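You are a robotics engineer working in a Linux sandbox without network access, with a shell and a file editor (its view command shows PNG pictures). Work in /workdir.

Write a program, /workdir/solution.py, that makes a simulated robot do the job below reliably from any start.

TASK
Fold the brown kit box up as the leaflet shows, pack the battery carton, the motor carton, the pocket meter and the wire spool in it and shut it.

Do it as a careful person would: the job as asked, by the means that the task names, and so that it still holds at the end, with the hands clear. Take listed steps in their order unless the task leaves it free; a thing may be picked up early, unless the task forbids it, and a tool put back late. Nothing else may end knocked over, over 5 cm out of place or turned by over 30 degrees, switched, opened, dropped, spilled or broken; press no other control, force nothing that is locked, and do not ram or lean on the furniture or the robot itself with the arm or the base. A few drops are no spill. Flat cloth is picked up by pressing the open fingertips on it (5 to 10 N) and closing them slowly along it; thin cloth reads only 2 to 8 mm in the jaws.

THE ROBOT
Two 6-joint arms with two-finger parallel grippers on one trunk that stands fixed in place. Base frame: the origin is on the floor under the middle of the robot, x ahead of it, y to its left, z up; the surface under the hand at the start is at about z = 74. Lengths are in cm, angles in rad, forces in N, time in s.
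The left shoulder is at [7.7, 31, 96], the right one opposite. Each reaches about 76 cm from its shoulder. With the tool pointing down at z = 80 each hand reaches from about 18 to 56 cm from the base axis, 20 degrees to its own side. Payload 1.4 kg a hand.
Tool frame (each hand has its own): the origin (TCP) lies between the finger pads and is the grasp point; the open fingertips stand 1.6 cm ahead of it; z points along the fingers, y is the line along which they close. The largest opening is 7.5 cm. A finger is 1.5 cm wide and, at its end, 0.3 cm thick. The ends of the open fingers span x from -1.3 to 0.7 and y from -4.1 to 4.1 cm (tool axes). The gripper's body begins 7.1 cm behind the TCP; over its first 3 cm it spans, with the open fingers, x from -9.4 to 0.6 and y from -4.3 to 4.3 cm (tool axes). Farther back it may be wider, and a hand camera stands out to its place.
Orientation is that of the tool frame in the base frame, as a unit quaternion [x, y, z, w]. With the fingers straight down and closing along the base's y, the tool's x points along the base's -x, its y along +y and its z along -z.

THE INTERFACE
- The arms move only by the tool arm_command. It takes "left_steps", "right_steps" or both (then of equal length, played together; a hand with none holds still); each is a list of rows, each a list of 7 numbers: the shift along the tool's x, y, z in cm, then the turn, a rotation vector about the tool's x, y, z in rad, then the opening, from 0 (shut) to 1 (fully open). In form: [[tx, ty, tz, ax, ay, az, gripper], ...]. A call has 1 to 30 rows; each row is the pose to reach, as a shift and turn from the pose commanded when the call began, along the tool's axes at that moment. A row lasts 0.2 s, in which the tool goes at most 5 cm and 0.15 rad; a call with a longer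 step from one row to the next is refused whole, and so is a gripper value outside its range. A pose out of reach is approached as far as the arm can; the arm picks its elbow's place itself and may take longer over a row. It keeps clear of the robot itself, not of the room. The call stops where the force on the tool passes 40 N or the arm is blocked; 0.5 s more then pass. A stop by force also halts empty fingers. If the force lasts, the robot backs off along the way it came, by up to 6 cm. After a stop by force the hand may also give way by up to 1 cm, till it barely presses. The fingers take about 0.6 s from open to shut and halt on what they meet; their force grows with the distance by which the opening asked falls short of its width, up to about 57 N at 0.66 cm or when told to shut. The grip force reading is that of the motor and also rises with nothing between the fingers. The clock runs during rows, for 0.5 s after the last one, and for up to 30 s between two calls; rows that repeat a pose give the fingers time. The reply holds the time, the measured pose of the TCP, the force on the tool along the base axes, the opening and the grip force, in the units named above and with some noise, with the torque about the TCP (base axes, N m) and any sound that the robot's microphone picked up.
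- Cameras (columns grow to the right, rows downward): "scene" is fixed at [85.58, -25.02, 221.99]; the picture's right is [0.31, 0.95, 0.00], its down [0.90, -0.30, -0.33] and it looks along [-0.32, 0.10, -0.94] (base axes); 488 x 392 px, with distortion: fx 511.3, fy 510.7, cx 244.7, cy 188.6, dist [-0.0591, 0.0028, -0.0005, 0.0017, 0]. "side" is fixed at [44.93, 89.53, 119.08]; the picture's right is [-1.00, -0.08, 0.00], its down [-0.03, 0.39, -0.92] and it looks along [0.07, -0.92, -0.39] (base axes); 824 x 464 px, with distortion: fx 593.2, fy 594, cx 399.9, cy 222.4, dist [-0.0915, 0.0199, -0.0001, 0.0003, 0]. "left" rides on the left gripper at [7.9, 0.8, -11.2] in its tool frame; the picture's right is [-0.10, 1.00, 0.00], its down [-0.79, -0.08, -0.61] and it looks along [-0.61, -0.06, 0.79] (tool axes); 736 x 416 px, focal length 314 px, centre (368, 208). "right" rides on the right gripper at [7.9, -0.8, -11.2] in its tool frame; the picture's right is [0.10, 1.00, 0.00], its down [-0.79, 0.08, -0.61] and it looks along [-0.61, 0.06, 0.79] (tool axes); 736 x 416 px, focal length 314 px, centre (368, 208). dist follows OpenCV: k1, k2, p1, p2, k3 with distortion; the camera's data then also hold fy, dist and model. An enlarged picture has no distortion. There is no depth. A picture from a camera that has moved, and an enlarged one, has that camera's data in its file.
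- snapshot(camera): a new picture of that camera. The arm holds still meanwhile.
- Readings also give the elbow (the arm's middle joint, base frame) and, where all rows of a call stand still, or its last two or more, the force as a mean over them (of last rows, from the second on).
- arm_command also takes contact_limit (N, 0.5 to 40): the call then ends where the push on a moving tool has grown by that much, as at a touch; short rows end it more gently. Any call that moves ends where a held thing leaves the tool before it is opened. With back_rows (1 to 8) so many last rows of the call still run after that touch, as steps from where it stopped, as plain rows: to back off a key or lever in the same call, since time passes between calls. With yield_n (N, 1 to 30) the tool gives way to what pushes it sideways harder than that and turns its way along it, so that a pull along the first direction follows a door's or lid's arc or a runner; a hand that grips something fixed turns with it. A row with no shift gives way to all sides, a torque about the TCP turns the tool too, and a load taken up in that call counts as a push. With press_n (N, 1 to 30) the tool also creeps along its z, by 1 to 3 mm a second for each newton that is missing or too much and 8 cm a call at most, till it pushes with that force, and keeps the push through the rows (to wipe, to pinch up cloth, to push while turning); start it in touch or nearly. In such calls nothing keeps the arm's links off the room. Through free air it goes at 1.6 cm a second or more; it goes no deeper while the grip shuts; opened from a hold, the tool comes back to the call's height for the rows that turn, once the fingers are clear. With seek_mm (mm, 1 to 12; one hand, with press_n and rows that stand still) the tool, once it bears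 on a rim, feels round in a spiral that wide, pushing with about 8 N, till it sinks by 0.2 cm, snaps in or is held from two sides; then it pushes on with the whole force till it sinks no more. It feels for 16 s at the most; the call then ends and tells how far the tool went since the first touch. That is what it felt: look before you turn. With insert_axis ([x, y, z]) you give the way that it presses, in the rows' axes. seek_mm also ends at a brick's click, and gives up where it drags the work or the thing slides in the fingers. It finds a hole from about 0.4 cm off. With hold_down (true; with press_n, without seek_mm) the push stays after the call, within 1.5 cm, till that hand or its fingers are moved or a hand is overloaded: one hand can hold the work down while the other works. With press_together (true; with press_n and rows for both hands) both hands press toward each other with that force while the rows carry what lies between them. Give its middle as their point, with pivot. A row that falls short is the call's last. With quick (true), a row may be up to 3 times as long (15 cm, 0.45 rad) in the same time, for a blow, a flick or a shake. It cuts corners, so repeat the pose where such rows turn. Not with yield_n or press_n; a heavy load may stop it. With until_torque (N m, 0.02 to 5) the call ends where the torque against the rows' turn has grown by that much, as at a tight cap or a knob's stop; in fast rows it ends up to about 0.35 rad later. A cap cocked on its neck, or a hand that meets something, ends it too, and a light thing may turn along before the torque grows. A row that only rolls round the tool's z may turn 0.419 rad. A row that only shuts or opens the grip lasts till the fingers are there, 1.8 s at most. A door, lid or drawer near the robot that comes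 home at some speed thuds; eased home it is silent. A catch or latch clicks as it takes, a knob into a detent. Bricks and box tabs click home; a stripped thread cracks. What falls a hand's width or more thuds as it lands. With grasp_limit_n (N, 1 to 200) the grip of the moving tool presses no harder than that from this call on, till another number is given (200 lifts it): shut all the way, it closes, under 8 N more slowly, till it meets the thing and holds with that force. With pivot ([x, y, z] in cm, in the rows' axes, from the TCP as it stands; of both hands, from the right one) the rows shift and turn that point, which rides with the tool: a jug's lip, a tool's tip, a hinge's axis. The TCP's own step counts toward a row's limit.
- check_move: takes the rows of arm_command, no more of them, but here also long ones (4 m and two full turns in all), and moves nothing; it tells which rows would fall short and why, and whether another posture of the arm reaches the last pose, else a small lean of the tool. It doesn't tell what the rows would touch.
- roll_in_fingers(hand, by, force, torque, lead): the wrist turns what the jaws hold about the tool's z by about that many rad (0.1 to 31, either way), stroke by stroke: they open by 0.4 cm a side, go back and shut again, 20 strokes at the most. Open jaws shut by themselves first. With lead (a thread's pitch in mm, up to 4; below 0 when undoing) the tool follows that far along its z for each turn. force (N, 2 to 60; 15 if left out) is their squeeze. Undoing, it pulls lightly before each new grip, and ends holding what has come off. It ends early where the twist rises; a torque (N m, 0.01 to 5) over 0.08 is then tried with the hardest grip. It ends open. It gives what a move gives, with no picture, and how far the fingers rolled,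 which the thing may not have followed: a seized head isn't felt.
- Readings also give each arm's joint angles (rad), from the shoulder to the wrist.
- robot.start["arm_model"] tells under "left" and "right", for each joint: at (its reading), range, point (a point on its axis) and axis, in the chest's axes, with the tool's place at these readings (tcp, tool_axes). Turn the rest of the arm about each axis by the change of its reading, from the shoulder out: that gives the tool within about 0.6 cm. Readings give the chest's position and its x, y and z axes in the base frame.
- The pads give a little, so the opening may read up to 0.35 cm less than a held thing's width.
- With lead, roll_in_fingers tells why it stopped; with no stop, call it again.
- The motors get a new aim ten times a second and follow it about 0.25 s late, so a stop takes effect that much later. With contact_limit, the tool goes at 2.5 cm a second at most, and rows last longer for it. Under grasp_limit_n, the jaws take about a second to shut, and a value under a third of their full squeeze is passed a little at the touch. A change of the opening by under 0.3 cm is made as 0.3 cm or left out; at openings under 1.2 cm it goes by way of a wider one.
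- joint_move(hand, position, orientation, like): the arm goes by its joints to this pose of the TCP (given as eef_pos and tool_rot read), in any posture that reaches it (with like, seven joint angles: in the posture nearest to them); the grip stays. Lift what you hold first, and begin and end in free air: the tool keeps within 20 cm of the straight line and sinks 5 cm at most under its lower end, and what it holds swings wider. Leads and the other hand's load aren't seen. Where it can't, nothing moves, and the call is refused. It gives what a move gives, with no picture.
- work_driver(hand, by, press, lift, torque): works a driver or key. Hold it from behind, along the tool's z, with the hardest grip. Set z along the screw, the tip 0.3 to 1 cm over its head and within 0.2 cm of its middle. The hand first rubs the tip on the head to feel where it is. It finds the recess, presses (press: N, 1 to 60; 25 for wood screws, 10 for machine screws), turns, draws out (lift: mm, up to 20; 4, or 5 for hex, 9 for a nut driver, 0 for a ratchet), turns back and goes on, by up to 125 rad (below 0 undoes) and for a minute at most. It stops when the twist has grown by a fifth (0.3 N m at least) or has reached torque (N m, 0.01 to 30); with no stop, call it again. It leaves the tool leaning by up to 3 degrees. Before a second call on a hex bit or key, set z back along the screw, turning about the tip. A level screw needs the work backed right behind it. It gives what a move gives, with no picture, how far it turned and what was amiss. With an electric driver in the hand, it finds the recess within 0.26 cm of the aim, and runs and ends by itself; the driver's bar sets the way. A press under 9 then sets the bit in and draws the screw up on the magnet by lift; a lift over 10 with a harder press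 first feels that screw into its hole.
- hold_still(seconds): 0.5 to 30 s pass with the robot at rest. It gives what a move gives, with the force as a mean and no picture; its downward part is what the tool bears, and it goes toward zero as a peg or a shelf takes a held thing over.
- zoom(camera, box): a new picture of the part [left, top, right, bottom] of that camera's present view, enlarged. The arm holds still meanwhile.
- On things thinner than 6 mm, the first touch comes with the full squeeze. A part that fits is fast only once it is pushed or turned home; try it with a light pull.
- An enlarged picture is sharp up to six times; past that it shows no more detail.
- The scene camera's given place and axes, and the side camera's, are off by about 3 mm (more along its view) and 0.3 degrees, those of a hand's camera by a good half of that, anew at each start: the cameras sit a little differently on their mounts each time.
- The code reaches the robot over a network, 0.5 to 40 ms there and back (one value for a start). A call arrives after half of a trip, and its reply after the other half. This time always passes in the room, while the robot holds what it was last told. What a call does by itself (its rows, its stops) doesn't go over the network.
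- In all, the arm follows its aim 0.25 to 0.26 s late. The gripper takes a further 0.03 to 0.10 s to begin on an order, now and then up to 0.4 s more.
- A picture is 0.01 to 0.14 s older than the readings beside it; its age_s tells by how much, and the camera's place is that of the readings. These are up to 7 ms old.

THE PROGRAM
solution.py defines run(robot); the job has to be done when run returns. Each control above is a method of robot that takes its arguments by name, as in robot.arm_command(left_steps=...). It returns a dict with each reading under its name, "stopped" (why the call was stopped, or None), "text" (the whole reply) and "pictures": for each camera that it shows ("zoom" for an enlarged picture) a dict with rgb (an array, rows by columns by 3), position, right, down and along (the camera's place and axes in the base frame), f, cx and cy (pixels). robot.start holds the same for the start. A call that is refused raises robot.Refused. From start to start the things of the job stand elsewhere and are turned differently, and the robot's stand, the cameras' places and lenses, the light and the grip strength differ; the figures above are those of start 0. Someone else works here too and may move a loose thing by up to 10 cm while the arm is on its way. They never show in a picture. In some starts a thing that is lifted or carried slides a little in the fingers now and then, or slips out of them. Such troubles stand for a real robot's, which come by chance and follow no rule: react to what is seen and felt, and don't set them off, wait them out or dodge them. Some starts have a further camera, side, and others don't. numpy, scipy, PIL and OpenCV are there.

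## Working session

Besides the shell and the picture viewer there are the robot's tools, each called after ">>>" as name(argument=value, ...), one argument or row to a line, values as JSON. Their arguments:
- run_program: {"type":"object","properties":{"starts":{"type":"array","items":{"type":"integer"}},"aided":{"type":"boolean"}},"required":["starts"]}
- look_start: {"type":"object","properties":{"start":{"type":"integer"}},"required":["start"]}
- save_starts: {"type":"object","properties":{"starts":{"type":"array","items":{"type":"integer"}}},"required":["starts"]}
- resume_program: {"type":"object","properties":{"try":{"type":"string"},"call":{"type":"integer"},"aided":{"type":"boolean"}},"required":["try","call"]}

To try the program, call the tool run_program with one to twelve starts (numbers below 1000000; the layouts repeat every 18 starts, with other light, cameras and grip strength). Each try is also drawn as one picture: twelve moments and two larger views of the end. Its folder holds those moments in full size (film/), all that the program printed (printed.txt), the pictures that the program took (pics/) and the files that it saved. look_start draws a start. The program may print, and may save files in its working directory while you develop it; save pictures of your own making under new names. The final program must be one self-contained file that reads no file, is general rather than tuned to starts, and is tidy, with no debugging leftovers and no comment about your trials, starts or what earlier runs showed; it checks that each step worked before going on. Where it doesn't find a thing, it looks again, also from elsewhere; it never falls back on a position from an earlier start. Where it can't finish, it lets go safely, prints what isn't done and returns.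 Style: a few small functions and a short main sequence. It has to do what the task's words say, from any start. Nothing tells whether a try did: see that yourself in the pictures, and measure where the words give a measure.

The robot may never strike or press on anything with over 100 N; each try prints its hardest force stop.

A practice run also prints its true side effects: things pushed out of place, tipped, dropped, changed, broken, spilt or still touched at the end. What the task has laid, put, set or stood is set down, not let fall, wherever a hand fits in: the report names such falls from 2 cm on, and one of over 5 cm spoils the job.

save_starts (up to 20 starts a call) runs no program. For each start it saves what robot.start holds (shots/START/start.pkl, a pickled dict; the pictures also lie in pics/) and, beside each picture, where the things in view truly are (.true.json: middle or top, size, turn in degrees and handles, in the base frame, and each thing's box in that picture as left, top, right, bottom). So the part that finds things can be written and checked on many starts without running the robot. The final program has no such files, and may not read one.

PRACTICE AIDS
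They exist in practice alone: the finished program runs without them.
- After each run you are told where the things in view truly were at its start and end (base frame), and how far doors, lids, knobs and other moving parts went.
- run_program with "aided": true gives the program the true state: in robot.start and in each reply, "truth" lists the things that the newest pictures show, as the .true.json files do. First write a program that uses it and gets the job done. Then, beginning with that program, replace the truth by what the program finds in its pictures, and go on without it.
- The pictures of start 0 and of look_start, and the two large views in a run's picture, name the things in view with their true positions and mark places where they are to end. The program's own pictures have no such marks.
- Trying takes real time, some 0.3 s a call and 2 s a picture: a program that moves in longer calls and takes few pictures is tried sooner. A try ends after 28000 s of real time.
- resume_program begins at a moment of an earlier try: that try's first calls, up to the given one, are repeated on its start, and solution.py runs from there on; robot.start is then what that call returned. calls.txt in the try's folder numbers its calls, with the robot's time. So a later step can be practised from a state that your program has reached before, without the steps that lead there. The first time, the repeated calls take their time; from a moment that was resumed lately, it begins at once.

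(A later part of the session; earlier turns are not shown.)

```bash
cd /workdir; cat src/e_fold.py; cat src/f_main.py; cat dev/h.py
```

```text
# ---------------------------------------------------------------- making room

def choose_workplace(bot):
    """Where the box is folded: where both hands reach, as far out as what stands behind it allows."""
    find_items(bot, SIZES)
    room = bare_table(bot)
    swept = np.array([(x, y, 0) for y in range(-36, 21, 2) for x in np.arange(10, 14.1 if y < -14 else 18.1)])
    for x in range(39, 34, -1):
        bot.workplace = Frame(x, -8, 0)
        points = bot.workplace.world(swept)
        blank = (abs(bot.box.local(points)[:, :2] - (0, -8)) < (15.5, 29.5)).all(1)
        if (room(points)[~blank] > 0.3).all():
            break


def in_the_way(bot, item, shelf):
    """Does the item lie where the folding needs room, across the shelf places, or too far off for an upright grip?"""
    x, y, _ = bot.workplace.local(item.corners()).T
    if any(length(place.origin - item.frame.origin) < 1.5 for place in shelf) and y.min() > 34:
        return False
    return (((abs(x) < 19) & (y < 34)).any() or any(item.distance(place.origin) < 4 for place in shelf)
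            or not plan_move(bot, item, [bot.workplace.shifted(0, 8)], 20, 7))


def clear_table(bot):
    """Line up what is in the way to the left of the workplace, the nearest thing first."""
    find_items(bot, SIZES)
    room = bare_table(bot)
    shelf = [Frame(x, bot.workplace.y + 38, 0) for x in np.arange(54.5, 24, -7.3)]
    shelf = [place for place in shelf if room(place.origin) > 3][:len(SIZES)]
    for _ in range(10):
        bot.frame = TABLE
        todo = [item for item in bot.items.values() if in_the_way(bot, item, shelf)]
        if not todo:
            return
        for item in sorted(todo, key=lambda item: length(item.frame.origin - bot.arms['left'].points[0])):
            others = [other for other in bot.items.values() if other is not item]
            free = [place for place in shelf if all(other.distance(place.origin) > 3.6 for other in others)]
            if plan_move(bot, item, free, 50, 3):
                move_item(bot, item.name, free)
                break
        else:
            break
        find_items(bot, SIZES)
    raise Trouble('the table could not be cleared')


def look(bot, edges):
    bot.park()
    return find_box(bot, edges)


def bring_within_reach(bot):
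    """Slide the blank toward the workplace, with two fingertips on its floor, till its far side can be folded."""
    for _ in range(8):
        box = look(bot, FLAT)
        beyond = box.world([(x, y, 0) for x in (16, 18) for y in range(-14, 7, 2)])
        shift = box.local(bot.workplace.origin)
        if far_side(bot) and (length(shift) < 1.5 or (bare_table(bot)(beyond) > 0.3).all()):
            return
        shift *= min(1.15, 10 / length(shift))
        start = Goal((-3, -5, 0.3), DOWN, OPEN)
        pull = 3 * shift / length(shift) - 8 * Z
        bot.hop('right', start.by(0, 0, 1), 6)
        bot.move('right', [start.but(F=-8 * Z), start.but(F=pull), start.by(*shift, F=pull)], speed=4, hold=1)
        bot.move('right', start.but(p=(*bot.where('right')[:2], 0.3), F=-2 * Z))
    raise Trouble('the blank could not be slid within reach')


# ---------------------------------------------------------------- the side walls

LEANING = {'left': rx(-33) @ rz(-90) @ DOWN, 'right': rx(33) @ rz(90) @ DOWN}      # closing along x


@dataclass
class Astride:
    """The right hand astride a side wall: one fingertip on the crease, the other under the wall's edge."""
    sx: int             # 1 for the far wall, -1 for the near one
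    y: float
    yaw: float
    lean: float         # along the crease, for each degree of rolling

    def __call__(self, roll, span, press, moment=0, gap=None, inset=0, tilt=None):
        tilt = 5 + self.lean * max(0, roll - 10) if tilt is None else tilt
        axis, upright = -self.sx * Y, rz(self.yaw) @ DOWN
        return Goal((self.sx * (8.85 - inset), self.y, 0.28), turn(axis, roll) @ upright @ ry(-tilt),
                    span if gap is None else gap, press * (np.clip(roll / 200, 0, 0.15) * X - Z), moment * axis,
                    (0.4, -self.sx * upright[0, 1] * span / 2, 1.8))


def far_side(bot):
    """A way to take the far side wall where the blank lies, or None."""
    for jaws in (Astride(1, y, yaw, 0.1) for y in (-4, -6) for yaw in (90, -90)):
        if bot.reaches('right', jaws(-3, 7, 0, inset=1.3), jaws(0, 3, 0).by(0, 0, 6), jaws(45, 4, 0), margin=0.1):
            return jaws
    return None


def raise_side(bot, jaws):
    """Pinch a flat side wall between its crease and its edge and roll it up, till the jaws shut on it upright."""
    h, width = 'right', 4.5
    bot.hop(h, jaws(8, 7, 0, inset=1.3).by(0, 0, 1.5), 7)
    bot.move(h, jaws(-2, 7, 0, inset=1.3).by(0, 0, 0.8))
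    bot.move(h, [jaws(-2, 7, 2, -7, inset=1.3), jaws(-2, 7, 16, -56, inset=1.3)], speed=4)
    bot.move(h, [jaws(-2.5, span, 16, -8 * span, inset=span / 2 - 2.2) for span in np.linspace(6.6, 4.6, 6)], hold=1, grip=30)
    bot.move(h, [jaws(-3, width, 26, -35), jaws(-3, width, 26, -25, 3.5)], hold=3, grip=18)
    bot.move(h, [jaws(9, width, 26, 18, 3.5), jaws(20, width, 24, 28, 3.5)], spin=14)
    roll, span = 35, bot.move(h, jaws(35, width, 20, 40, 3.5), spin=23)
    for _ in range(4):
        bot.wait(3)
        bot.move(h, [jaws(roll, span, 10), jaws(roll, 5.4, 8), jaws(0, 5.4, 8)])
        span = bot.move(h, [jaws(0, 5.4, 22), jaws(0, 4, 22, 0, 0)], hold=6, grip=20)
        if span < 2.9:
            break
        roll, span = 45, bot.move(h, [jaws(25, span, 18, 20, 0), jaws(45, span, 14, 25, 0)], spin=23)
    tilt = 5 + 25 * jaws.lean
    bot.move(h, [jaws(0, span, 10, 0, span + 1), jaws(0, span + 1, 10, tilt=tilt)])
    if not 0.1 < bot.move(h, [jaws(0, span + 1, 16, tilt=tilt), jaws(0, 0.3, 16, 30, 0, tilt=tilt)], hold=3, grip=200) < 0.6:
        raise Trouble('a side wall did not come up')
    bot.move(h, jaws(35, 0.3, 12, 50, 0, tilt=tilt), spin=23)
    bot.wait(3)
    bot.move(h, jaws(0, 0.3, 8, 15, 0, tilt=tilt))


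def leave_side(bot, jaws):
    here = bot.goal('right').slack(gap=1.5)
    bot.move('right', [here, here.by(0, 0, 0.5), jaws(5, 3, 0, tilt=15 + 13 * jaws.lean).by(0, 0, 5.5)])


def fold_far_side(bot):
    """Fold the far side up and, holding it, set the blank square at the workplace."""
    bring_within_reach(bot)
    jaws = far_side(bot)
    raise_side(bot, jaws)
    held = jaws(-12, 0.3, 0, 0, 0).by(0, 0, 0.3)
    bot.move('right', held)
    bot.frame = bot.box = bot.workplace
    bot.move('right', held, speed=8, spin=15)
    bot.settle('right')
    bot.move('right', held.by(0, 0, -0.3))
    leave_side(bot, jaws)


def fold_near_side(bot):
    """Fold the near side up, then over onto the floor, so that it springs back to upright."""
    look(bot, ENDS)
    jaws = Astride(-1, 6, 90, 0.85)
    raise_side(bot, jaws)
    leave_side(bot, jaws)
    look(bot, ENDS)

    def over(angle, share=1.0, gap=1.6):
        angles, c, s = (90, 110, 130, 140, 148, 157), -cos(angle), sin(angle)
        x = min(4.8 * c + 0.14 * s - 1.6, (2.9 * c - 0.14) / s)
        z = 2.9 if angle < 128 else min(2.9, (x * s + 0.14) / c)
        F = np.interp(angle, angles, (1.5, 3.5, 5, 7, 7, 7)) * X - np.interp(angle, angles, (0, 0.5, 2, 10, 17, 23)) * Z
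        return Goal((x - 7.85, -3.5, z + 0.14), LEANING['right'], gap, share * F, point=(0.3, 0, 1.8))
    hold = Goal((3.5, 4, 0.3), rx(-40) @ rz(-90) @ DOWN, 3.75, point=(0.4, 0, 1.8))
    bot.hop('right', over(90, 0, 4).by(-1.3, 0, 0), 6.5)
    bot.hop('left', hold.by(0, 0, 1))
    bot.move('left', [hold.but(F=-2 * Z), hold.but(F=-16 * Z)], speed=4)
    for angles in ((90, 100, 110, 120, 130), (140,), (148,), (157,)):
        bot.move('right', [over(angle) for angle in angles], speed=4)
    bot.wait(4)
    bot.move('right', [over(140, 0.5, 2), over(120, 0.3, 3), over(95, 0, 3), over(95, 0, 3).by(0, 0, 3.5)], speed=5)
    bot.move('left', [hold, hold.by(0, 3, 8)])


# ---------------------------------------------------------------- the ears

def fold_ear(bot, sx, sy):
    """One hand holds the side wall while the other sweeps its ear round, well past square."""
    hand, top = ('left', 138) if sy > 0 else ('right', 150)
    holder = opposite(hand)
    hold = Goal((sx * 8.7, -sy * 4.5, 0.3), ry(sx * 3) @ LEANING[holder], 4.5, point=(0.4, 0, 1.8))

    def sweep(angle, off=0.7, force=2):
        ear, back = np.array([-sx * sin(angle), sy * cos(angle), 0]), np.array([sx * cos(angle), sy * sin(angle), 0])
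        return Goal((sx * 8.8, sy * 8.8, 2.4) + 4.2 * ear + off * back, LEANING[hand], 0, -force * back)
    bot.hop(holder, hold.by(sx * 0.6, 0, 0.6), 6.5)
    if not 0.1 < bot.move(holder, [hold.but(gap=0), hold.but(gap=0, F=-10 * Z)], speed=3, hold=2, grip=200) < 0.6:
        raise Trouble('a side wall is not in the jaws')
    bot.hop(hand, sweep(-30, 2, 0), 6.5)
    bot.move(hand, [sweep(angle) for angle in np.linspace(-27, top, 19)], speed=6)
    bot.wait(3)
    bot.move(hand, [sweep(angle, 1, 0) for angle in np.linspace(top - 20, 72, 4)] + [sweep(68, 1.2, 0).by(0, 0, 4.5)], speed=8)
    bot.move(holder, [hold, hold.by(sx * 0.5, 0, 6)])


def fold_ears(bot):
    for sy in (-1, 1):
        for sx in (1, -1):
            look(bot, ENDS)
            fold_ear(bot, sx, sy)


# ---------------------------------------------------------------- the front wall

FRONT_HINGE = np.array([0, 9.15, 0.14])


def up(angle):
    """The direction that rises from y by that angle."""
    return np.array([0, cos(angle), sin(angle)])


def on_front(wall, top, inner, way, off=0.14):
    """The point `way` along the inner wall, for these angles of the wall and of the two strips beyond it."""
    return FRONT_HINGE + 4.82 * up(wall) + 0.69 * up(wall + top) + way * up(wall + inner) + off * up(wall + inner - 90)


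def front_jaws(tip, rise, gap, F=0 * X, moment=0):
    """The left hand at the front wall, with its outer fingertip at `tip` and its fingers rising outward."""
    return Goal(tip + X, rx(rise - 90) @ DOWN, gap, F, moment * X, (0.1, gap / 2, 1.8))


def get_under_front(bot):
    """Lift the blank by its near wall and slide the left hand's fingers under its front end."""
    wall = Goal((-8.75, 2, 2.3), ry(-3) @ LEANING['right'], 3, point=(0.2, 0, 1.8))
    under = front_jaws(np.array([0, 17.6, 0.3]), 32, 0)
    bot.hop('left', under.by(0, 5, 0.8))
    bot.hop('right', wall, 7)
    if not 0.1 < bot.move('right', wall.but(gap=0), hold=3, grip=25) < 0.6:
        raise Trouble('the near wall is not in the jaws')
    bot.move('right', wall.by(0, 0, 2.8, gap=0), speed=5, hold=1)
    bot.move('left', [under.by(0, 3, 0.3), under.but(F=-Z)], speed=5)
    bot.move('right', wall.by(0, 0, 0.7, gap=0), speed=4)
    bot.move('right', wall.by(0, 0, 0.7), hold=1)


def hold_far_side(bot):
    """One finger of the right hand holds the floor down, the other keeps the far wall upright."""
    R = ry(-2) @ rx(43) @ rz(90) @ DOWN

    def hold(gap, press):
        return Goal((3.7, 0, 0.3), R, gap, -press * Z, point=(0.4, -np.sign(R[0, 1]) * gap / 2, 1.8))
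    bot.hop('right', hold(OPEN, 0).by(0, 0, 1))
    bot.move('right', [hold(OPEN, 2), hold(OPEN, 18)], speed=4)
    bot.move('right', [hold(gap, 18) for gap in (7, 6.5, 6, 5.5, 5.1)], hold=2, grip=200)
    return hold(5.1, 18)


def roll_front_over(bot, hold):
    """Raise the front wall with the lower finger, then bend the inner wall over the ears with the upper one."""
    def raising(angle):
        gap, inner = np.interp(angle, (20, 70), (0, 4.4)), np.interp(angle, (0, 15), (0, 10))
        F = np.interp(angle, (0, 10), (1, 4)) * up(angle + inner + 90)
        return front_jaws(on_front(angle, inner / 2, inner, 3, 0.2) - gap * up(122), 32, gap, F, np.cross(gap * up(122), F)[0])

    def bending(inner):
        lead, tip = on_front(90, min(inner - 10, 95), inner, 3.3), np.array([0, 9.33, 4.3])
        tip[2] = min(tip[2], lead[2])
        rise = bearing(*(lead - tip)[:0:-1]) % 360 - 90
        F, z = 9 * up(inner + 180), 4.3 if rise < 89 else 4.8
        back = max(0, (36 - np.cross(lead - FRONT_HINGE, F)[0]) / (z - 0.14))
        return front_jaws(tip, rise, length(lead - tip), F - back * Y, np.cross(lead - tip, F)[0] + back * (z - tip[2]))

    def lowering(z, gap, press, moment):
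        return front_jaws(np.array([0, 9.4, z]), 90, gap, -press * Z - 2 * Y, moment + press * gap / 2)
    stages = [[raising(angle + more) for more in (-20, -10, 0)] for angle in (30, 60, 90)]
    stages += [[bending(inner - 10), bending(inner)] for inner in range(35, 136, 20)]
    stages += [[lowering(2, 3.6, 12, 12)], [lowering(1, 3.9, 18, 12)] + [lowering(0.3, 3.9, 18, 12)] * 3,
               [lowering(0.3, 3, 6, 8), lowering(0.4, 2.3, 2, 4)]]
    for goals in stages:
        bot.move('left', goals, hold.but(F=hold.F - goals[-1].F[1] / 2 * Y), speed=4, spin=23)
    shut = lowering(0.45, 1, 0, 0).but(gap=0)
    thickness = bot.move('left', shut, hold=4, grip=200)
    bot.move('left', shut.but(F=-2 * Y - 2 * Z), hold=6, grip=10)
    bot.move('left', Goal((1, 8.5, 1), DOWN, 3.75), grip=200)
    bot.move('left', [Goal((1, 8.5, 8), DOWN, 3.75), Goal((1, 13.5, 8), DOWN, 3.75)], hold.slack(gap=6))
    if not 0.6 < thickness < 1.3:
        raise Trouble('the inner wall did not fold down')


def lock_front(bot):
    """Press on the front wall's top till its tabs click into the floor."""
    look(bot, LID)
    top = Goal((0, 8.6, 5.1), rz(-90) @ DOWN)
    bot.hop('left', top.by(0, 0, 1), 7)
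    for press in (10, 20, 27):
        bot.move('left', top.but(F=-press * Z), speed=3, hold=2)
    bot.move('left', [top, top.by(0, 0, 2)])
    if 'click' not in bot.heard:
        raise Trouble('the tabs did not click')


def fold_front(bot):
    look(bot, ENDS)
    get_under_front(bot)
    roll_front_over(bot, hold_far_side(bot))
STEPS = [calibrate, choose_workplace, clear_table, fold_far_side, fold_near_side, fold_ears, fold_front, lock_front]


# ================================================================ dev harness
import pickle, sys, time, traceback
np.set_printoptions(precision=2, suppress=True, linewidth=200)
LOG = None
def say(*a): print(*a, file=LOG, flush=True)
class Rec:
    def __init__(s, robot, start, n, W=(0, (0, 0, 0))):
        s.r, s.start, s.n, s.Refused, s.T, s.seen, s.now, s.W = robot, start, n, robot.Refused, {}, {}, {}, W
        s.note(robot.start)
    def note(s, r):
        if r.get('truth'):
            s.now = {t['name'].replace('brown kit box ', '').replace('brown kit ', ''): t for t in map(s.mine, r['truth'])}; s.T.update(s.now)
        s.time = r.get('time_s', 0)
    def mine(s, t):
        t = dict(t)
        for k in ('centre', 'pivot'):
            if k in t: t[k] = rz(s.W[0]) @ t[k] + s.W[1]
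        if 'yaw' in t: t['yaw'] += s.W[0]
        return t
    def align(s, box):
        t = s.T['box']; v = np.array(t['centre']) - s.T['lid flap']['pivot']; a = box.yaw - bearing(-v[0], v[1])
        s.W = a, (box.origin - rz(a) @ t['centre']) * (1, 1, 0); s.T = {n: s.mine(t) for n, t in s.T.items()}; s.seen = {}; say('world offset', box.origin - t['centre'], '%.2f' % a)
    def __getattr__(s, name):
        def f(**k):
            s.n += 1; r = getattr(s.r, name)(**k); s.note(r)
            ex = [l[:150] for l in r['text'].split('\n') if l and not l.startswith(('left_', 'right_', 'time_s', 'chest', 'left joints', 'right joints', 'stops so far'))] if name == 'arm_command' else []
            if ex or r.get('stopped'): say('#%d !!' % s.n, ex, r.get('stopped'))
            return r
        return f
def caller():
    f = [x for x in traceback.extract_stack() if x.name not in ('play', 'move', 'swing', 'hop', 'rise', 'caller', 'report', '_play', '_wait', 'wait', 'halted', 'settle', '_scene', '_hand', 'keep', 'park')]
    return '%s.%s:%d' % (f[-2].name[:9], f[-1].name[:12], f[-1].lineno)
def true_box(bot):
    t = bot.robot.T['box']; return Frame(*t['centre'][:2], t['yaw'] % 360 - 180)
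def report(bot, hands, tag=''):
    R = bot.robot; T = R.now; o = '#%d %s %s' % (R.n, caller(), tag)
    N = {n: t['now'] for n, t in T.items() if 'now' in t and abs(t['now'] - R.seen.get(n, 0)) > 1.9}; R.seen.update(N)
    o += ' '.join('%s=%.0f' % (''.join(w[0] for w in n.split()).upper() + ('g' if 'wing' in n else ''), v) for n, v in sorted(N.items()))
    if 'box' in T:
        t = T['box']; d = bot.box.local(np.array(t['centre'])) - (0, 0, .1); dy = true_box(bot).yaw - bot.box.yaw
        if 'lid' in T and T['lid']['pivot'][2] > 74.3:
            v = true_box(bot).local(np.array(T['lid']['pivot'])); o += ' b~%.0f' % bearing(v[2] - d[2] - .14, -v[1] - 9.15)
        if abs(d).max() > .17 or abs(dy) > 1.2 or t['tilt']: o += ' B%.1f,%.1f,%.1f y%.0f t%s' % (*d, dy, t['tilt'])
    for n, t in T.items():
        if n.split()[-1] in ('carton', 'meter', 'spool'):
            c = np.r_[t['centre'], t['tilt'] / 10]
            if n in R.seen and length(c - R.seen[n]) > .25: o += ' %s@%.1f,%.1f,%.1f y%.0f t%s' % (n[:4], *bot.frame.local(c[:3]), t['yaw'], t['tilt']); R.seen[n] = c
            R.seen.setdefault(n, c)
    for h in hands:
        w = bot.where(h); o += ' |%s g%.2f %.1f,%.1f,%.1f e%.1f,%.1f,%.1f F%.0f,%.0f,%.0f' % (h[0], bot.gap(h), *w, *(w - bot.goal(h).p), *np.array(bot.reading[h + '_contact_force']) @ bot.frame.R)
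    say(o.replace('-0.0', '0').replace('0.0,', '0,').replace('-0,', '0,') if 0 else o.replace('-0.0', '0.0'))
_P, _W, _S, _H = Bot.play, Bot.wait, Bot.scene_picture, Bot.hand_picture
def _play(bot, paths, grip=None):
    try: return _P(bot, paths, grip)
    finally: report(bot, paths)
def _wait(bot, s): _W(bot, s); report(bot, [], 'wait ')
PICS = []
def keep(bot, pic, kind):
    PICS.append(dict(kind=kind, n=bot.robot.n, tag=caller(), stage=bot.robot.stage, box=(bot.box.x, bot.box.y, bot.box.yaw), truth=dict(bot.robot.T), fresh=list(bot.robot.now),
                     cam={k: v for k, v in pic.items() if k != 'rgb'}, png=cv2.imencode('.png', pic['rgb'])[1]))
    return pic
def _scene(bot, *a): return keep(bot, _S(bot, *a), 'scene')
def _hand(bot, h): return keep(bot, _H(bot, h), h)
Bot.play, Bot.wait, Bot.scene_picture, Bot.hand_picture = _play, _wait, _scene, _hand
def freeze(v):
    if isinstance(v, dict): return {k: freeze(x) for k, x in v.items()}
    if type(v).__name__ in ('Arm', 'Frame', 'Goal', 'Item'): return ('!', type(v).__name__, freeze(vars(v)))
    return v
def thaw(v):
    if isinstance(v, dict): return {k: thaw(x) for k, x in v.items()}
    if isinstance(v, tuple) and len(v) == 3 and isinstance(v[0], str) and v[0] == '!':
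        o = object.__new__(globals()[v[1]]); vars(o).update(thaw(v[2])); return o
    return v
def run(robot):
    global LOG
    LOG = open('log.txt', 'w'); saved, first = {}, 0; names = [s.__name__ for s in STEPS]
    if RESUME:
        import glob
        key = lambda r: np.array(r['right_eef_pos'] + r['left_eef_pos'])
        old = min((pickle.load(open(f, 'rb')) for t in RESUME[0].split(',') for f in glob.glob('/workdir/runs/%s_*/stages.pkl' % t)),
                  key=lambda o: length(key(o[RESUME[1]]['state']['reading']) - key(robot.start)) + abs(o[RESUME[1]]['state']['reading']['time_s'] - robot.start['time_s']))
        first = names.index(RESUME[1]); o = old[RESUME[1]]; saved = old
        R = Rec(robot, old['start'], o['n'], o['W']); R.T = {**o['T'], **R.T}; bot = Bot(R); vars(bot).update(thaw(o['state']))
    else:
        R = Rec(robot, robot.start, 0); bot = Bot(R); saved['start'] = {k: v for k, v in robot.start.items() if k != 'pictures'}
        saved['start']['pictures'] = {k: dict(v) for k, v in robot.start['pictures'].items()}
    try:
        for step in STEPS[first:]:
            R.stage = step.__name__
            state = freeze({k: v for k, v in vars(bot).items() if k != 'robot'}); state['reading'] = {k: v for k, v in bot.reading.items() if k != 'pictures'}
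            saved[R.stage] = pickle.loads(pickle.dumps(dict(n=R.n, T=R.T, W=R.W, state=state)))
            say('== %s call %d t=%.0f' % (R.stage, R.n, R.time))
            if R.stage == STOP: break
            step(bot)
            if R.stage == 'calibrate' and R.T: R.align(bot.box); [say(h, a.errors.round(1).tolist()) for h, a in bot.arms.items()]
        else: say('== DONE call %d t=%.0f' % (R.n, R.time))
    except Exception as e:
        say('== FAIL', R.stage, repr(e), '' if isinstance(e, Trouble) else traceback.format_exc()[-700:], [(f.name, f.lineno) for f in traceback.extract_tb(e.__traceback__)][1:])
    finally:
        say('== END', ' '.join('%s=%.0f' % (''.join(w[0] for w in n.split()).upper() + ('g' if 'wing' in n else ''), t['now']) for n, t in sorted(R.T.items()) if 'now' in t))
        pickle.dump(saved, open('stages.pkl', 'wb')); pickle.dump(PICS, open('pics.pkl', 'wb'))
```

```bash
cd /workdir; cat src/b_see.py; cat src/c_cal.py
```

```text
# ---------------------------------------------------------------- cameras

def project(camera, points):
    d = np.asarray(points) - camera['position']
    depth = np.maximum(d @ camera['along'], 1e-3)
    x, y = d @ camera['right'] / depth, d @ camera['down'] / depth
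    if 'dist' in camera:
        k1, k2, p1, p2, k3 = camera['dist']
        r2 = np.minimum(x * x + y * y, 2)
        k = 1 + k1 * r2 + k2 * r2 ** 2 + k3 * r2 ** 3
        x, y = x * k + 2 * p1 * x * y + p2 * (r2 + 2 * x * x), y * k + p1 * (r2 + 2 * y * y) + 2 * p2 * x * y
    return np.stack([camera['cx'] + camera['f'] * x, camera['cy'] + camera.get('fy', camera['f']) * y], -1)


def moved_camera(camera, R, shift):
    return {**camera, 'position': R @ camera['position'] + shift, **{k: R @ camera[k] for k in ('right', 'down', 'along')}}


def hand_camera(arm, q, picture):
    """The picture, with its camera where it truly was."""
    (p0, R0), (p, R), mount = arm.nominal(q)[:2], arm.actual(q)[:2], arm.errors[3]
    Q = R @ turn(mount[:3], 0.2) @ R0.T
    return moved_camera(picture, Q, p + R @ (R0.T @ (picture['position'] - p0) + 0.2 * mount[3:]) - Q @ picture['position'])


def sample(image, pixels):
    """The image's values at the pixels, NaN outside it."""
    flat = pixels.astype(np.float32).reshape(-1, pixels.shape[-2], 2)
    values = cv2.remap(image, flat, None, cv2.INTER_LINEAR, borderValue=(np.nan,) * 4)
    return values.reshape(pixels.shape[:-1] + image.shape[2:])


def table_grid(centre, radius, step, z=0):
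    ticks = np.arange(-round(radius / step), round(radius / step) + 1) * step
    x, y = np.meshgrid(centre[0] + ticks, centre[1] + ticks)
    return np.stack([x, y, 0 * x + TABLE_Z + z], -1)


def smoothed(picture):
    return cv2.GaussianBlur(picture['rgb'].astype(np.float32), (0, 0), 0.8)


# ---------------------------------------------------------------- finding the card by its outline

HALF_BLANK = [(3.02, 19.27), (3.2, 19.58), (6.33, 19.58), (6.5, 19.27), (8.08, 19.27), (8.38, 14.08), (8.77, 14.08),
              (8.96, 14.82), (12.23, 14.82), (13.24, 12.88), (13.24, 8.92), (13.44, 8.92), (13.44, -8.92),
              (13.24, -8.92), (13.24, -12.38), (12.23, -14.35), (8.96, -14.35), (8.27, -14.04), (8.27, -14.62),
              (8.9, -14.75), (10.0, -15.4), (10.75, -16.3), (12.2, -18.98), (12.2, -29.06), (8.27, -30.58),
              (8.27, -31.3), (7.67, -31.3), (6.54, -35.25)]
BLANK = np.array(HALF_BLANK + [(-x, y) for x, y in HALF_BLANK[::-1]])


def outline(corners, height, keep=lambda x, y: True):
    """Rows of (point, direction, outward normal) along a clockwise outline."""
    rows = []
    for a, b in zip(corners, np.roll(corners, -1, 0)):
        d = (b - a) / length(b - a)
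        if length(b - a) > 1.2:
            rows += [((*a + t * d, height), (*d, 0), (-d[1], d[0], 0))
                     for t in np.arange(0.4, length(b - a) - 0.3, 0.4) if keep(*a + t * d)]
    return np.array(rows)


FLAT = outline(BLANK, 0.28, lambda x, y: not (7.5 < abs(x) < 9.5 and 13.5 < abs(y) < 15.5))
ENDS = outline(BLANK, 0.28, lambda x, y: y < -15 or y > 15.5)
LID = outline(BLANK, 0.28, lambda x, y: y < -15)
TRAY = outline(np.array([(-8.79, 9.29), (8.79, 9.29), (8.79, -8.9), (-8.79, -8.9)]), 5.0, lambda x, y: y > -8)


def placed(edges, frame, camera):
    """The outline in the base frame; of a face that is turned to the camera, it is the foot that shows."""
    edges = edges @ frame.R.T
    edges[:, 0] += frame.origin
    facing = ((camera['position'] - edges[:, 0]) * edges[:, 2]).sum(1) > 0
    edges[facing, 0, 2] = TABLE_Z
    return edges


def brownness(picture):
    rgb = smoothed(picture)
    return np.where(rgb[..., 0] > 35, (rgb[..., 0] - rgb[..., 2]) / (rgb[..., 0] + rgb[..., 2] + 20), np.nan)


def search_outline(picture, edges, guess, radius, yaws):
    """The frame, to about 0.5 cm, at which the outline best follows the picture's brown edges."""
    step, reach = 0.5, 76
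    grid = table_grid(guess.origin, radius + reach * step, step)
    brown = sample(brownness(picture), project(picture, grid))
    slope = np.nan_to_num(np.stack(np.gradient(brown)[::-1], -1))
    slope = cv2.GaussianBlur(slope / np.maximum(1, length(slope) / 0.06)[..., None], (0, 0), 1.3)
    best = -np.inf, guess
    for yaw in guess.yaw + yaws:
        points, _, normals = placed(edges, Frame(guess.x, guess.y, yaw), picture).transpose(1, 0, 2)
        rays = points - picture['position']
        cells = ((points + rays * (TABLE_Z - points[:, 2:]) / rays[:, 2:] - guess.origin) / step).round().astype(int)
        pattern = np.zeros((2 * reach + 1, 2 * reach + 1, 2), np.float32)
        np.add.at(pattern, (cells[:, 1] + reach, cells[:, 0] + reach), -normals[:, :2])
        _, score, _, (i, j) = cv2.minMaxLoc(cv2.matchTemplate(slope, pattern, cv2.TM_CCORR))
        if score > best[0]:
            best = score, Frame(*grid[j + reach, i + reach, :2], yaw)
    return best[1]


def find_edges(brown, camera, edges, span):
    """Pixels within `span` of the outline where brown ends, the normals there, and which were found."""
    points, along, outward = edges.transpose(1, 0, 2)
    pixels = project(camera, points)
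    normals = (project(camera, points + 0.05 * along) - pixels)[:, ::-1] * (1, -1)
    normals *= np.sign(((project(camera, points + 0.05 * outward) - pixels) * normals).sum(1))[:, None]
    normals /= length(normals)[:, None] + 1e-12
    ticks = np.arange(-span - 4, span + 4.1, 0.5)
    profile = sample(brown, pixels[:, None] + ticks[:, None] * normals[:, None])
    drop = np.nan_to_num(profile[:, 4:-12] - profile[:, 12:-4])
    row, near = np.arange(len(pixels))[:, None], drop.argmax(1)[:, None] + np.arange(4, 13)
    weight = np.nan_to_num(profile[row, near - 1] - profile[row, near + 1]).clip(0) ** 2
    offset = (weight * ticks[near]).sum(1) / (weight.sum(1) + 1e-9)
    return pixels + offset[:, None] * normals, normals, drop.max(1) > 0.08


def fit_outline(picture, model, size, spans):
    """Fit `model`, which maps `size` numbers of about unit spread to a camera and an outline.

    Returns the numbers, the share of the outline that was seen, and the (points, pixels, normals) of it.
    """
    brown, x = brownness(picture), np.zeros(size)
    for span in spans:
        pixels, normals, found = find_edges(brown, *model(x), span)

        def misses(x):
            camera, edges = model(x)
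            return np.r_[((project(camera, edges[:, 0]) - pixels) * normals).sum(1)[found], x * span / 10]
        x = least_squares(misses, x, loss='cauchy', f_scale=span / 5, x_scale=1.0, diff_step=None).x
    found[found] = abs(misses(x)[:-size]) < 1.2
    return x, found.mean(), (model(x)[1][found, 0], pixels[found], normals[found])


def fit_frame(picture, edges, guess, radius=14, yaws=np.arange(-30, 31, 2)):
    """The frame of the outline in a picture, and the share of the outline that was seen."""
    rough = search_outline(picture, edges, guess, radius, yaws)
    x, share, _ = fit_outline(picture, lambda x: (picture, placed(edges, rough.shifted(*x), picture)), 3, (8, 4, 3))
    return rough.shifted(*x), share


def find_box(bot, edges):
    """Look for the box from above, and if that fails with either hand; it becomes the present frame."""
    middle = edges[:, 0].mean(0)
    for source in ('scene', 'wide', 'right', 'left'):
        if source == 'scene':
            picture = bot.scene_picture(bot.box.world(middle), length(edges[:, 0] - middle).max() + 3)
        elif source == 'wide':
            bot.park()
            picture = bot.scene_picture(bot.box.world(middle), 45)
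        else:
            picture = look_down(bot, source, bot.box.world(middle), 30)
            bot.park(source)
        frame, share = fit_frame(picture, edges, bot.box)
        if share > 0.45:
            bot.frame = bot.box = frame
            return frame
    raise Trouble('the box is not to be seen')


def look_down(bot, hand, spot, distance):
    """A picture of a spot on the table, from as steeply above as the hand's camera gets."""
    arm, frame, bot.frame = bot.arms[hand], bot.frame, TABLE
    heading = bearing(*(spot - arm.points[0])[1::-1])
    for lean in (10, 0, -10, -20, -30):
        R = rz(heading) @ ry(lean) @ DOWN
        goal = Goal(spot - TABLE.origin - R @ (np.array([-0.4, 0, 0.92]) * distance), R, OPEN, point=(7.9, 0, -11.2))
        if bot.reaches(hand, goal):
            break
    bot.rise(hand, 8)
    bot.swing(hand, goal.about(np.array(TIP)), 5)
    bot.frame = frame
    return bot.hand_picture(hand)


# ---------------------------------------------------------------- calibration against the flat blank

def camera_model(picture, frame, degrees, cm):
    """For fit_outline: the blank lies still and the camera turns and shifts."""
    edges = placed(FLAT, frame, picture)

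    def model(x):
        R = turn(x[:3], degrees)
        return moved_camera(picture, R, picture['position'] - R @ picture['position'] + x[3:] * cm), edges
    return model


def find_blank(bot):
    """Find the flat blank, wherever it lies, and correct the scene camera's pose by its known size."""
    bot.box, _ = fit_frame(bot.scene_picture(TABLE.world((42, -15, 0)), 60), FLAT, Frame(42, -10, 0), 32, np.arange(-60, 61, 2))
    find_box(bot, FLAT)
    bot.scene_error = np.eye(3), np.zeros(3)
    picture = bot.scene_picture(bot.box.world((0, -8, 0)), 31)
    x, _, _ = fit_outline(picture, camera_model(picture, bot.box, 0.1, 0.2), 6, (4, 3))
    R = turn(x[:3], 0.1)
    bot.scene_error = R, picture['position'] - R @ picture['position'] + x[3:] * 0.2


def in_free_air(hull, far):
    """Clear of the table and what lies on it, of the robot's front, and of what stands beyond x = far."""
    x, height = hull[:, 0], hull[:, 2] - TABLE_Z
    return height.min() > 6 and ((x > 21) | (height > 20)).all() and (x < far + 0.4 * height).all()


def viewpoints(bot, hand, count):
    """Varied poses over the working area from which the hand's camera sees much of the blank."""
    arm, random, start = bot.arms[hand], np.random.default_rng(1), bot.robot.start
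    points = bot.box.world(FLAT[:, 0])
    far, side = max(points[:, 0].max(), 47), 1 if hand == 'left' else -1
    height, width = start['pictures'][hand]['rgb'].shape[:2]
    for _ in range(6000):
        R = turn([*random.uniform(-0.8, 0.8, 2), 0]) @ rz(random.uniform(-110, 110) - 30 * side) @ DOWN
        goal = Goal(random.uniform((26, side * 12 - 26, TABLE_Z + 7), (50, side * 12 + 20, TABLE_Z + 18)), R, OPEN)
        Q = R @ arm.tool.T
        camera = moved_camera(start['pictures'][hand], Q, goal.p - R @ TIP - Q @ arm.tcp)
        pixels = project(camera, points)
        seen = (pixels > 10).all(1) & (pixels < (width - 10, 0.7 * height)).all(1)
        seen &= length(points - camera['position']) < 2.2 * (camera['position'][2] - TABLE_Z)
        q = arm.posture(goal, 0.12) if seen.mean() > 0.45 else None
        if q is not None and all(in_free_air(arm.hull(s), far) for s in np.linspace(arm.q, q, 8)[1:]):
            yield goal.by(0, 0, -TABLE_Z)
            count -= 1
            if not count:
                return


def fit_arm(arm, views):
    def misses(errors):
        arm.errors = errors.reshape(4, 6)
        each = [((project(hand_camera(arm, q, picture), points) - pixels) * normals).sum(1)
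                for q, picture, (points, pixels, normals) in views]
        return np.concatenate([*each, errors * np.repeat((0.4, 1.2, 1.0, 1.2), 6)])
    arm.errors = least_squares(misses, arm.errors.ravel(), loss='soft_l1', f_scale=1.5, ftol=1e-4).x.reshape(4, 6)


def calibrate_arm(bot, hand):
    """The motors' readings are degrees off: learn where the hand truly is from its camera's views of the blank."""
    arm, views, bot.frame = bot.arms[hand], [], TABLE
    for goal in viewpoints(bot, hand, 16):
        bot.swing(hand, goal)
        bot.wait(0.5)
        q, raw = bot.joints(hand), bot.robot.snapshot(camera=hand)['pictures'][hand]
        picture = hand_camera(arm, q, raw)
        if len(views) < 3:
            seen = search_outline(picture, FLAT, bot.box, 7, np.arange(-12, 13, 2))
            R = bot.box.R @ seen.R.T
            picture = moved_camera(picture, R, bot.box.origin - R @ seen.origin)
        _, share, edges = fit_outline(picture, camera_model(picture, bot.box, 3, 1.5), 6, (16, 8, 4, 3))
        if share > 0.3:
            views.append((q, raw, edges))
            if len(views) in (1, 2, 3, 5, 8):
                fit_arm(arm, views)
    bot.park(hand)
    if len(views) < 8:
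        raise Trouble(f'the {hand} camera does not see the blank')
    fit_arm(arm, views)


def calibrate(bot):
    """Park both hands, find the blank and calibrate each arm; again if the blank was moved meanwhile."""
    for hand, arm in bot.arms.items():
        place = TABLE.world(PARK[hand]) - DOWN @ TIP
        bot.reading = bot.robot.joint_move(hand=hand, position=place.tolist(), orientation=[0, 1, 0, 0])
        arm.goal = Goal(place, DOWN, OPEN, point=(0, 0, 0))
        arm.q = arm.sent = arm.solve(arm.goal, bot.joints(hand))
    find_blank(bot)
    for hand in bot.arms:
        for _ in range(3):
            before = bot.box
            try:
                calibrate_arm(bot, hand)
            except Trouble:
                bot.park(hand)
            else:
                if find_box(bot, FLAT).near(before, 0.15, 0.3):
                    break
            find_box(bot, FLAT)
        else:
            raise Trouble(f'the {hand} arm could not be calibrated')
```

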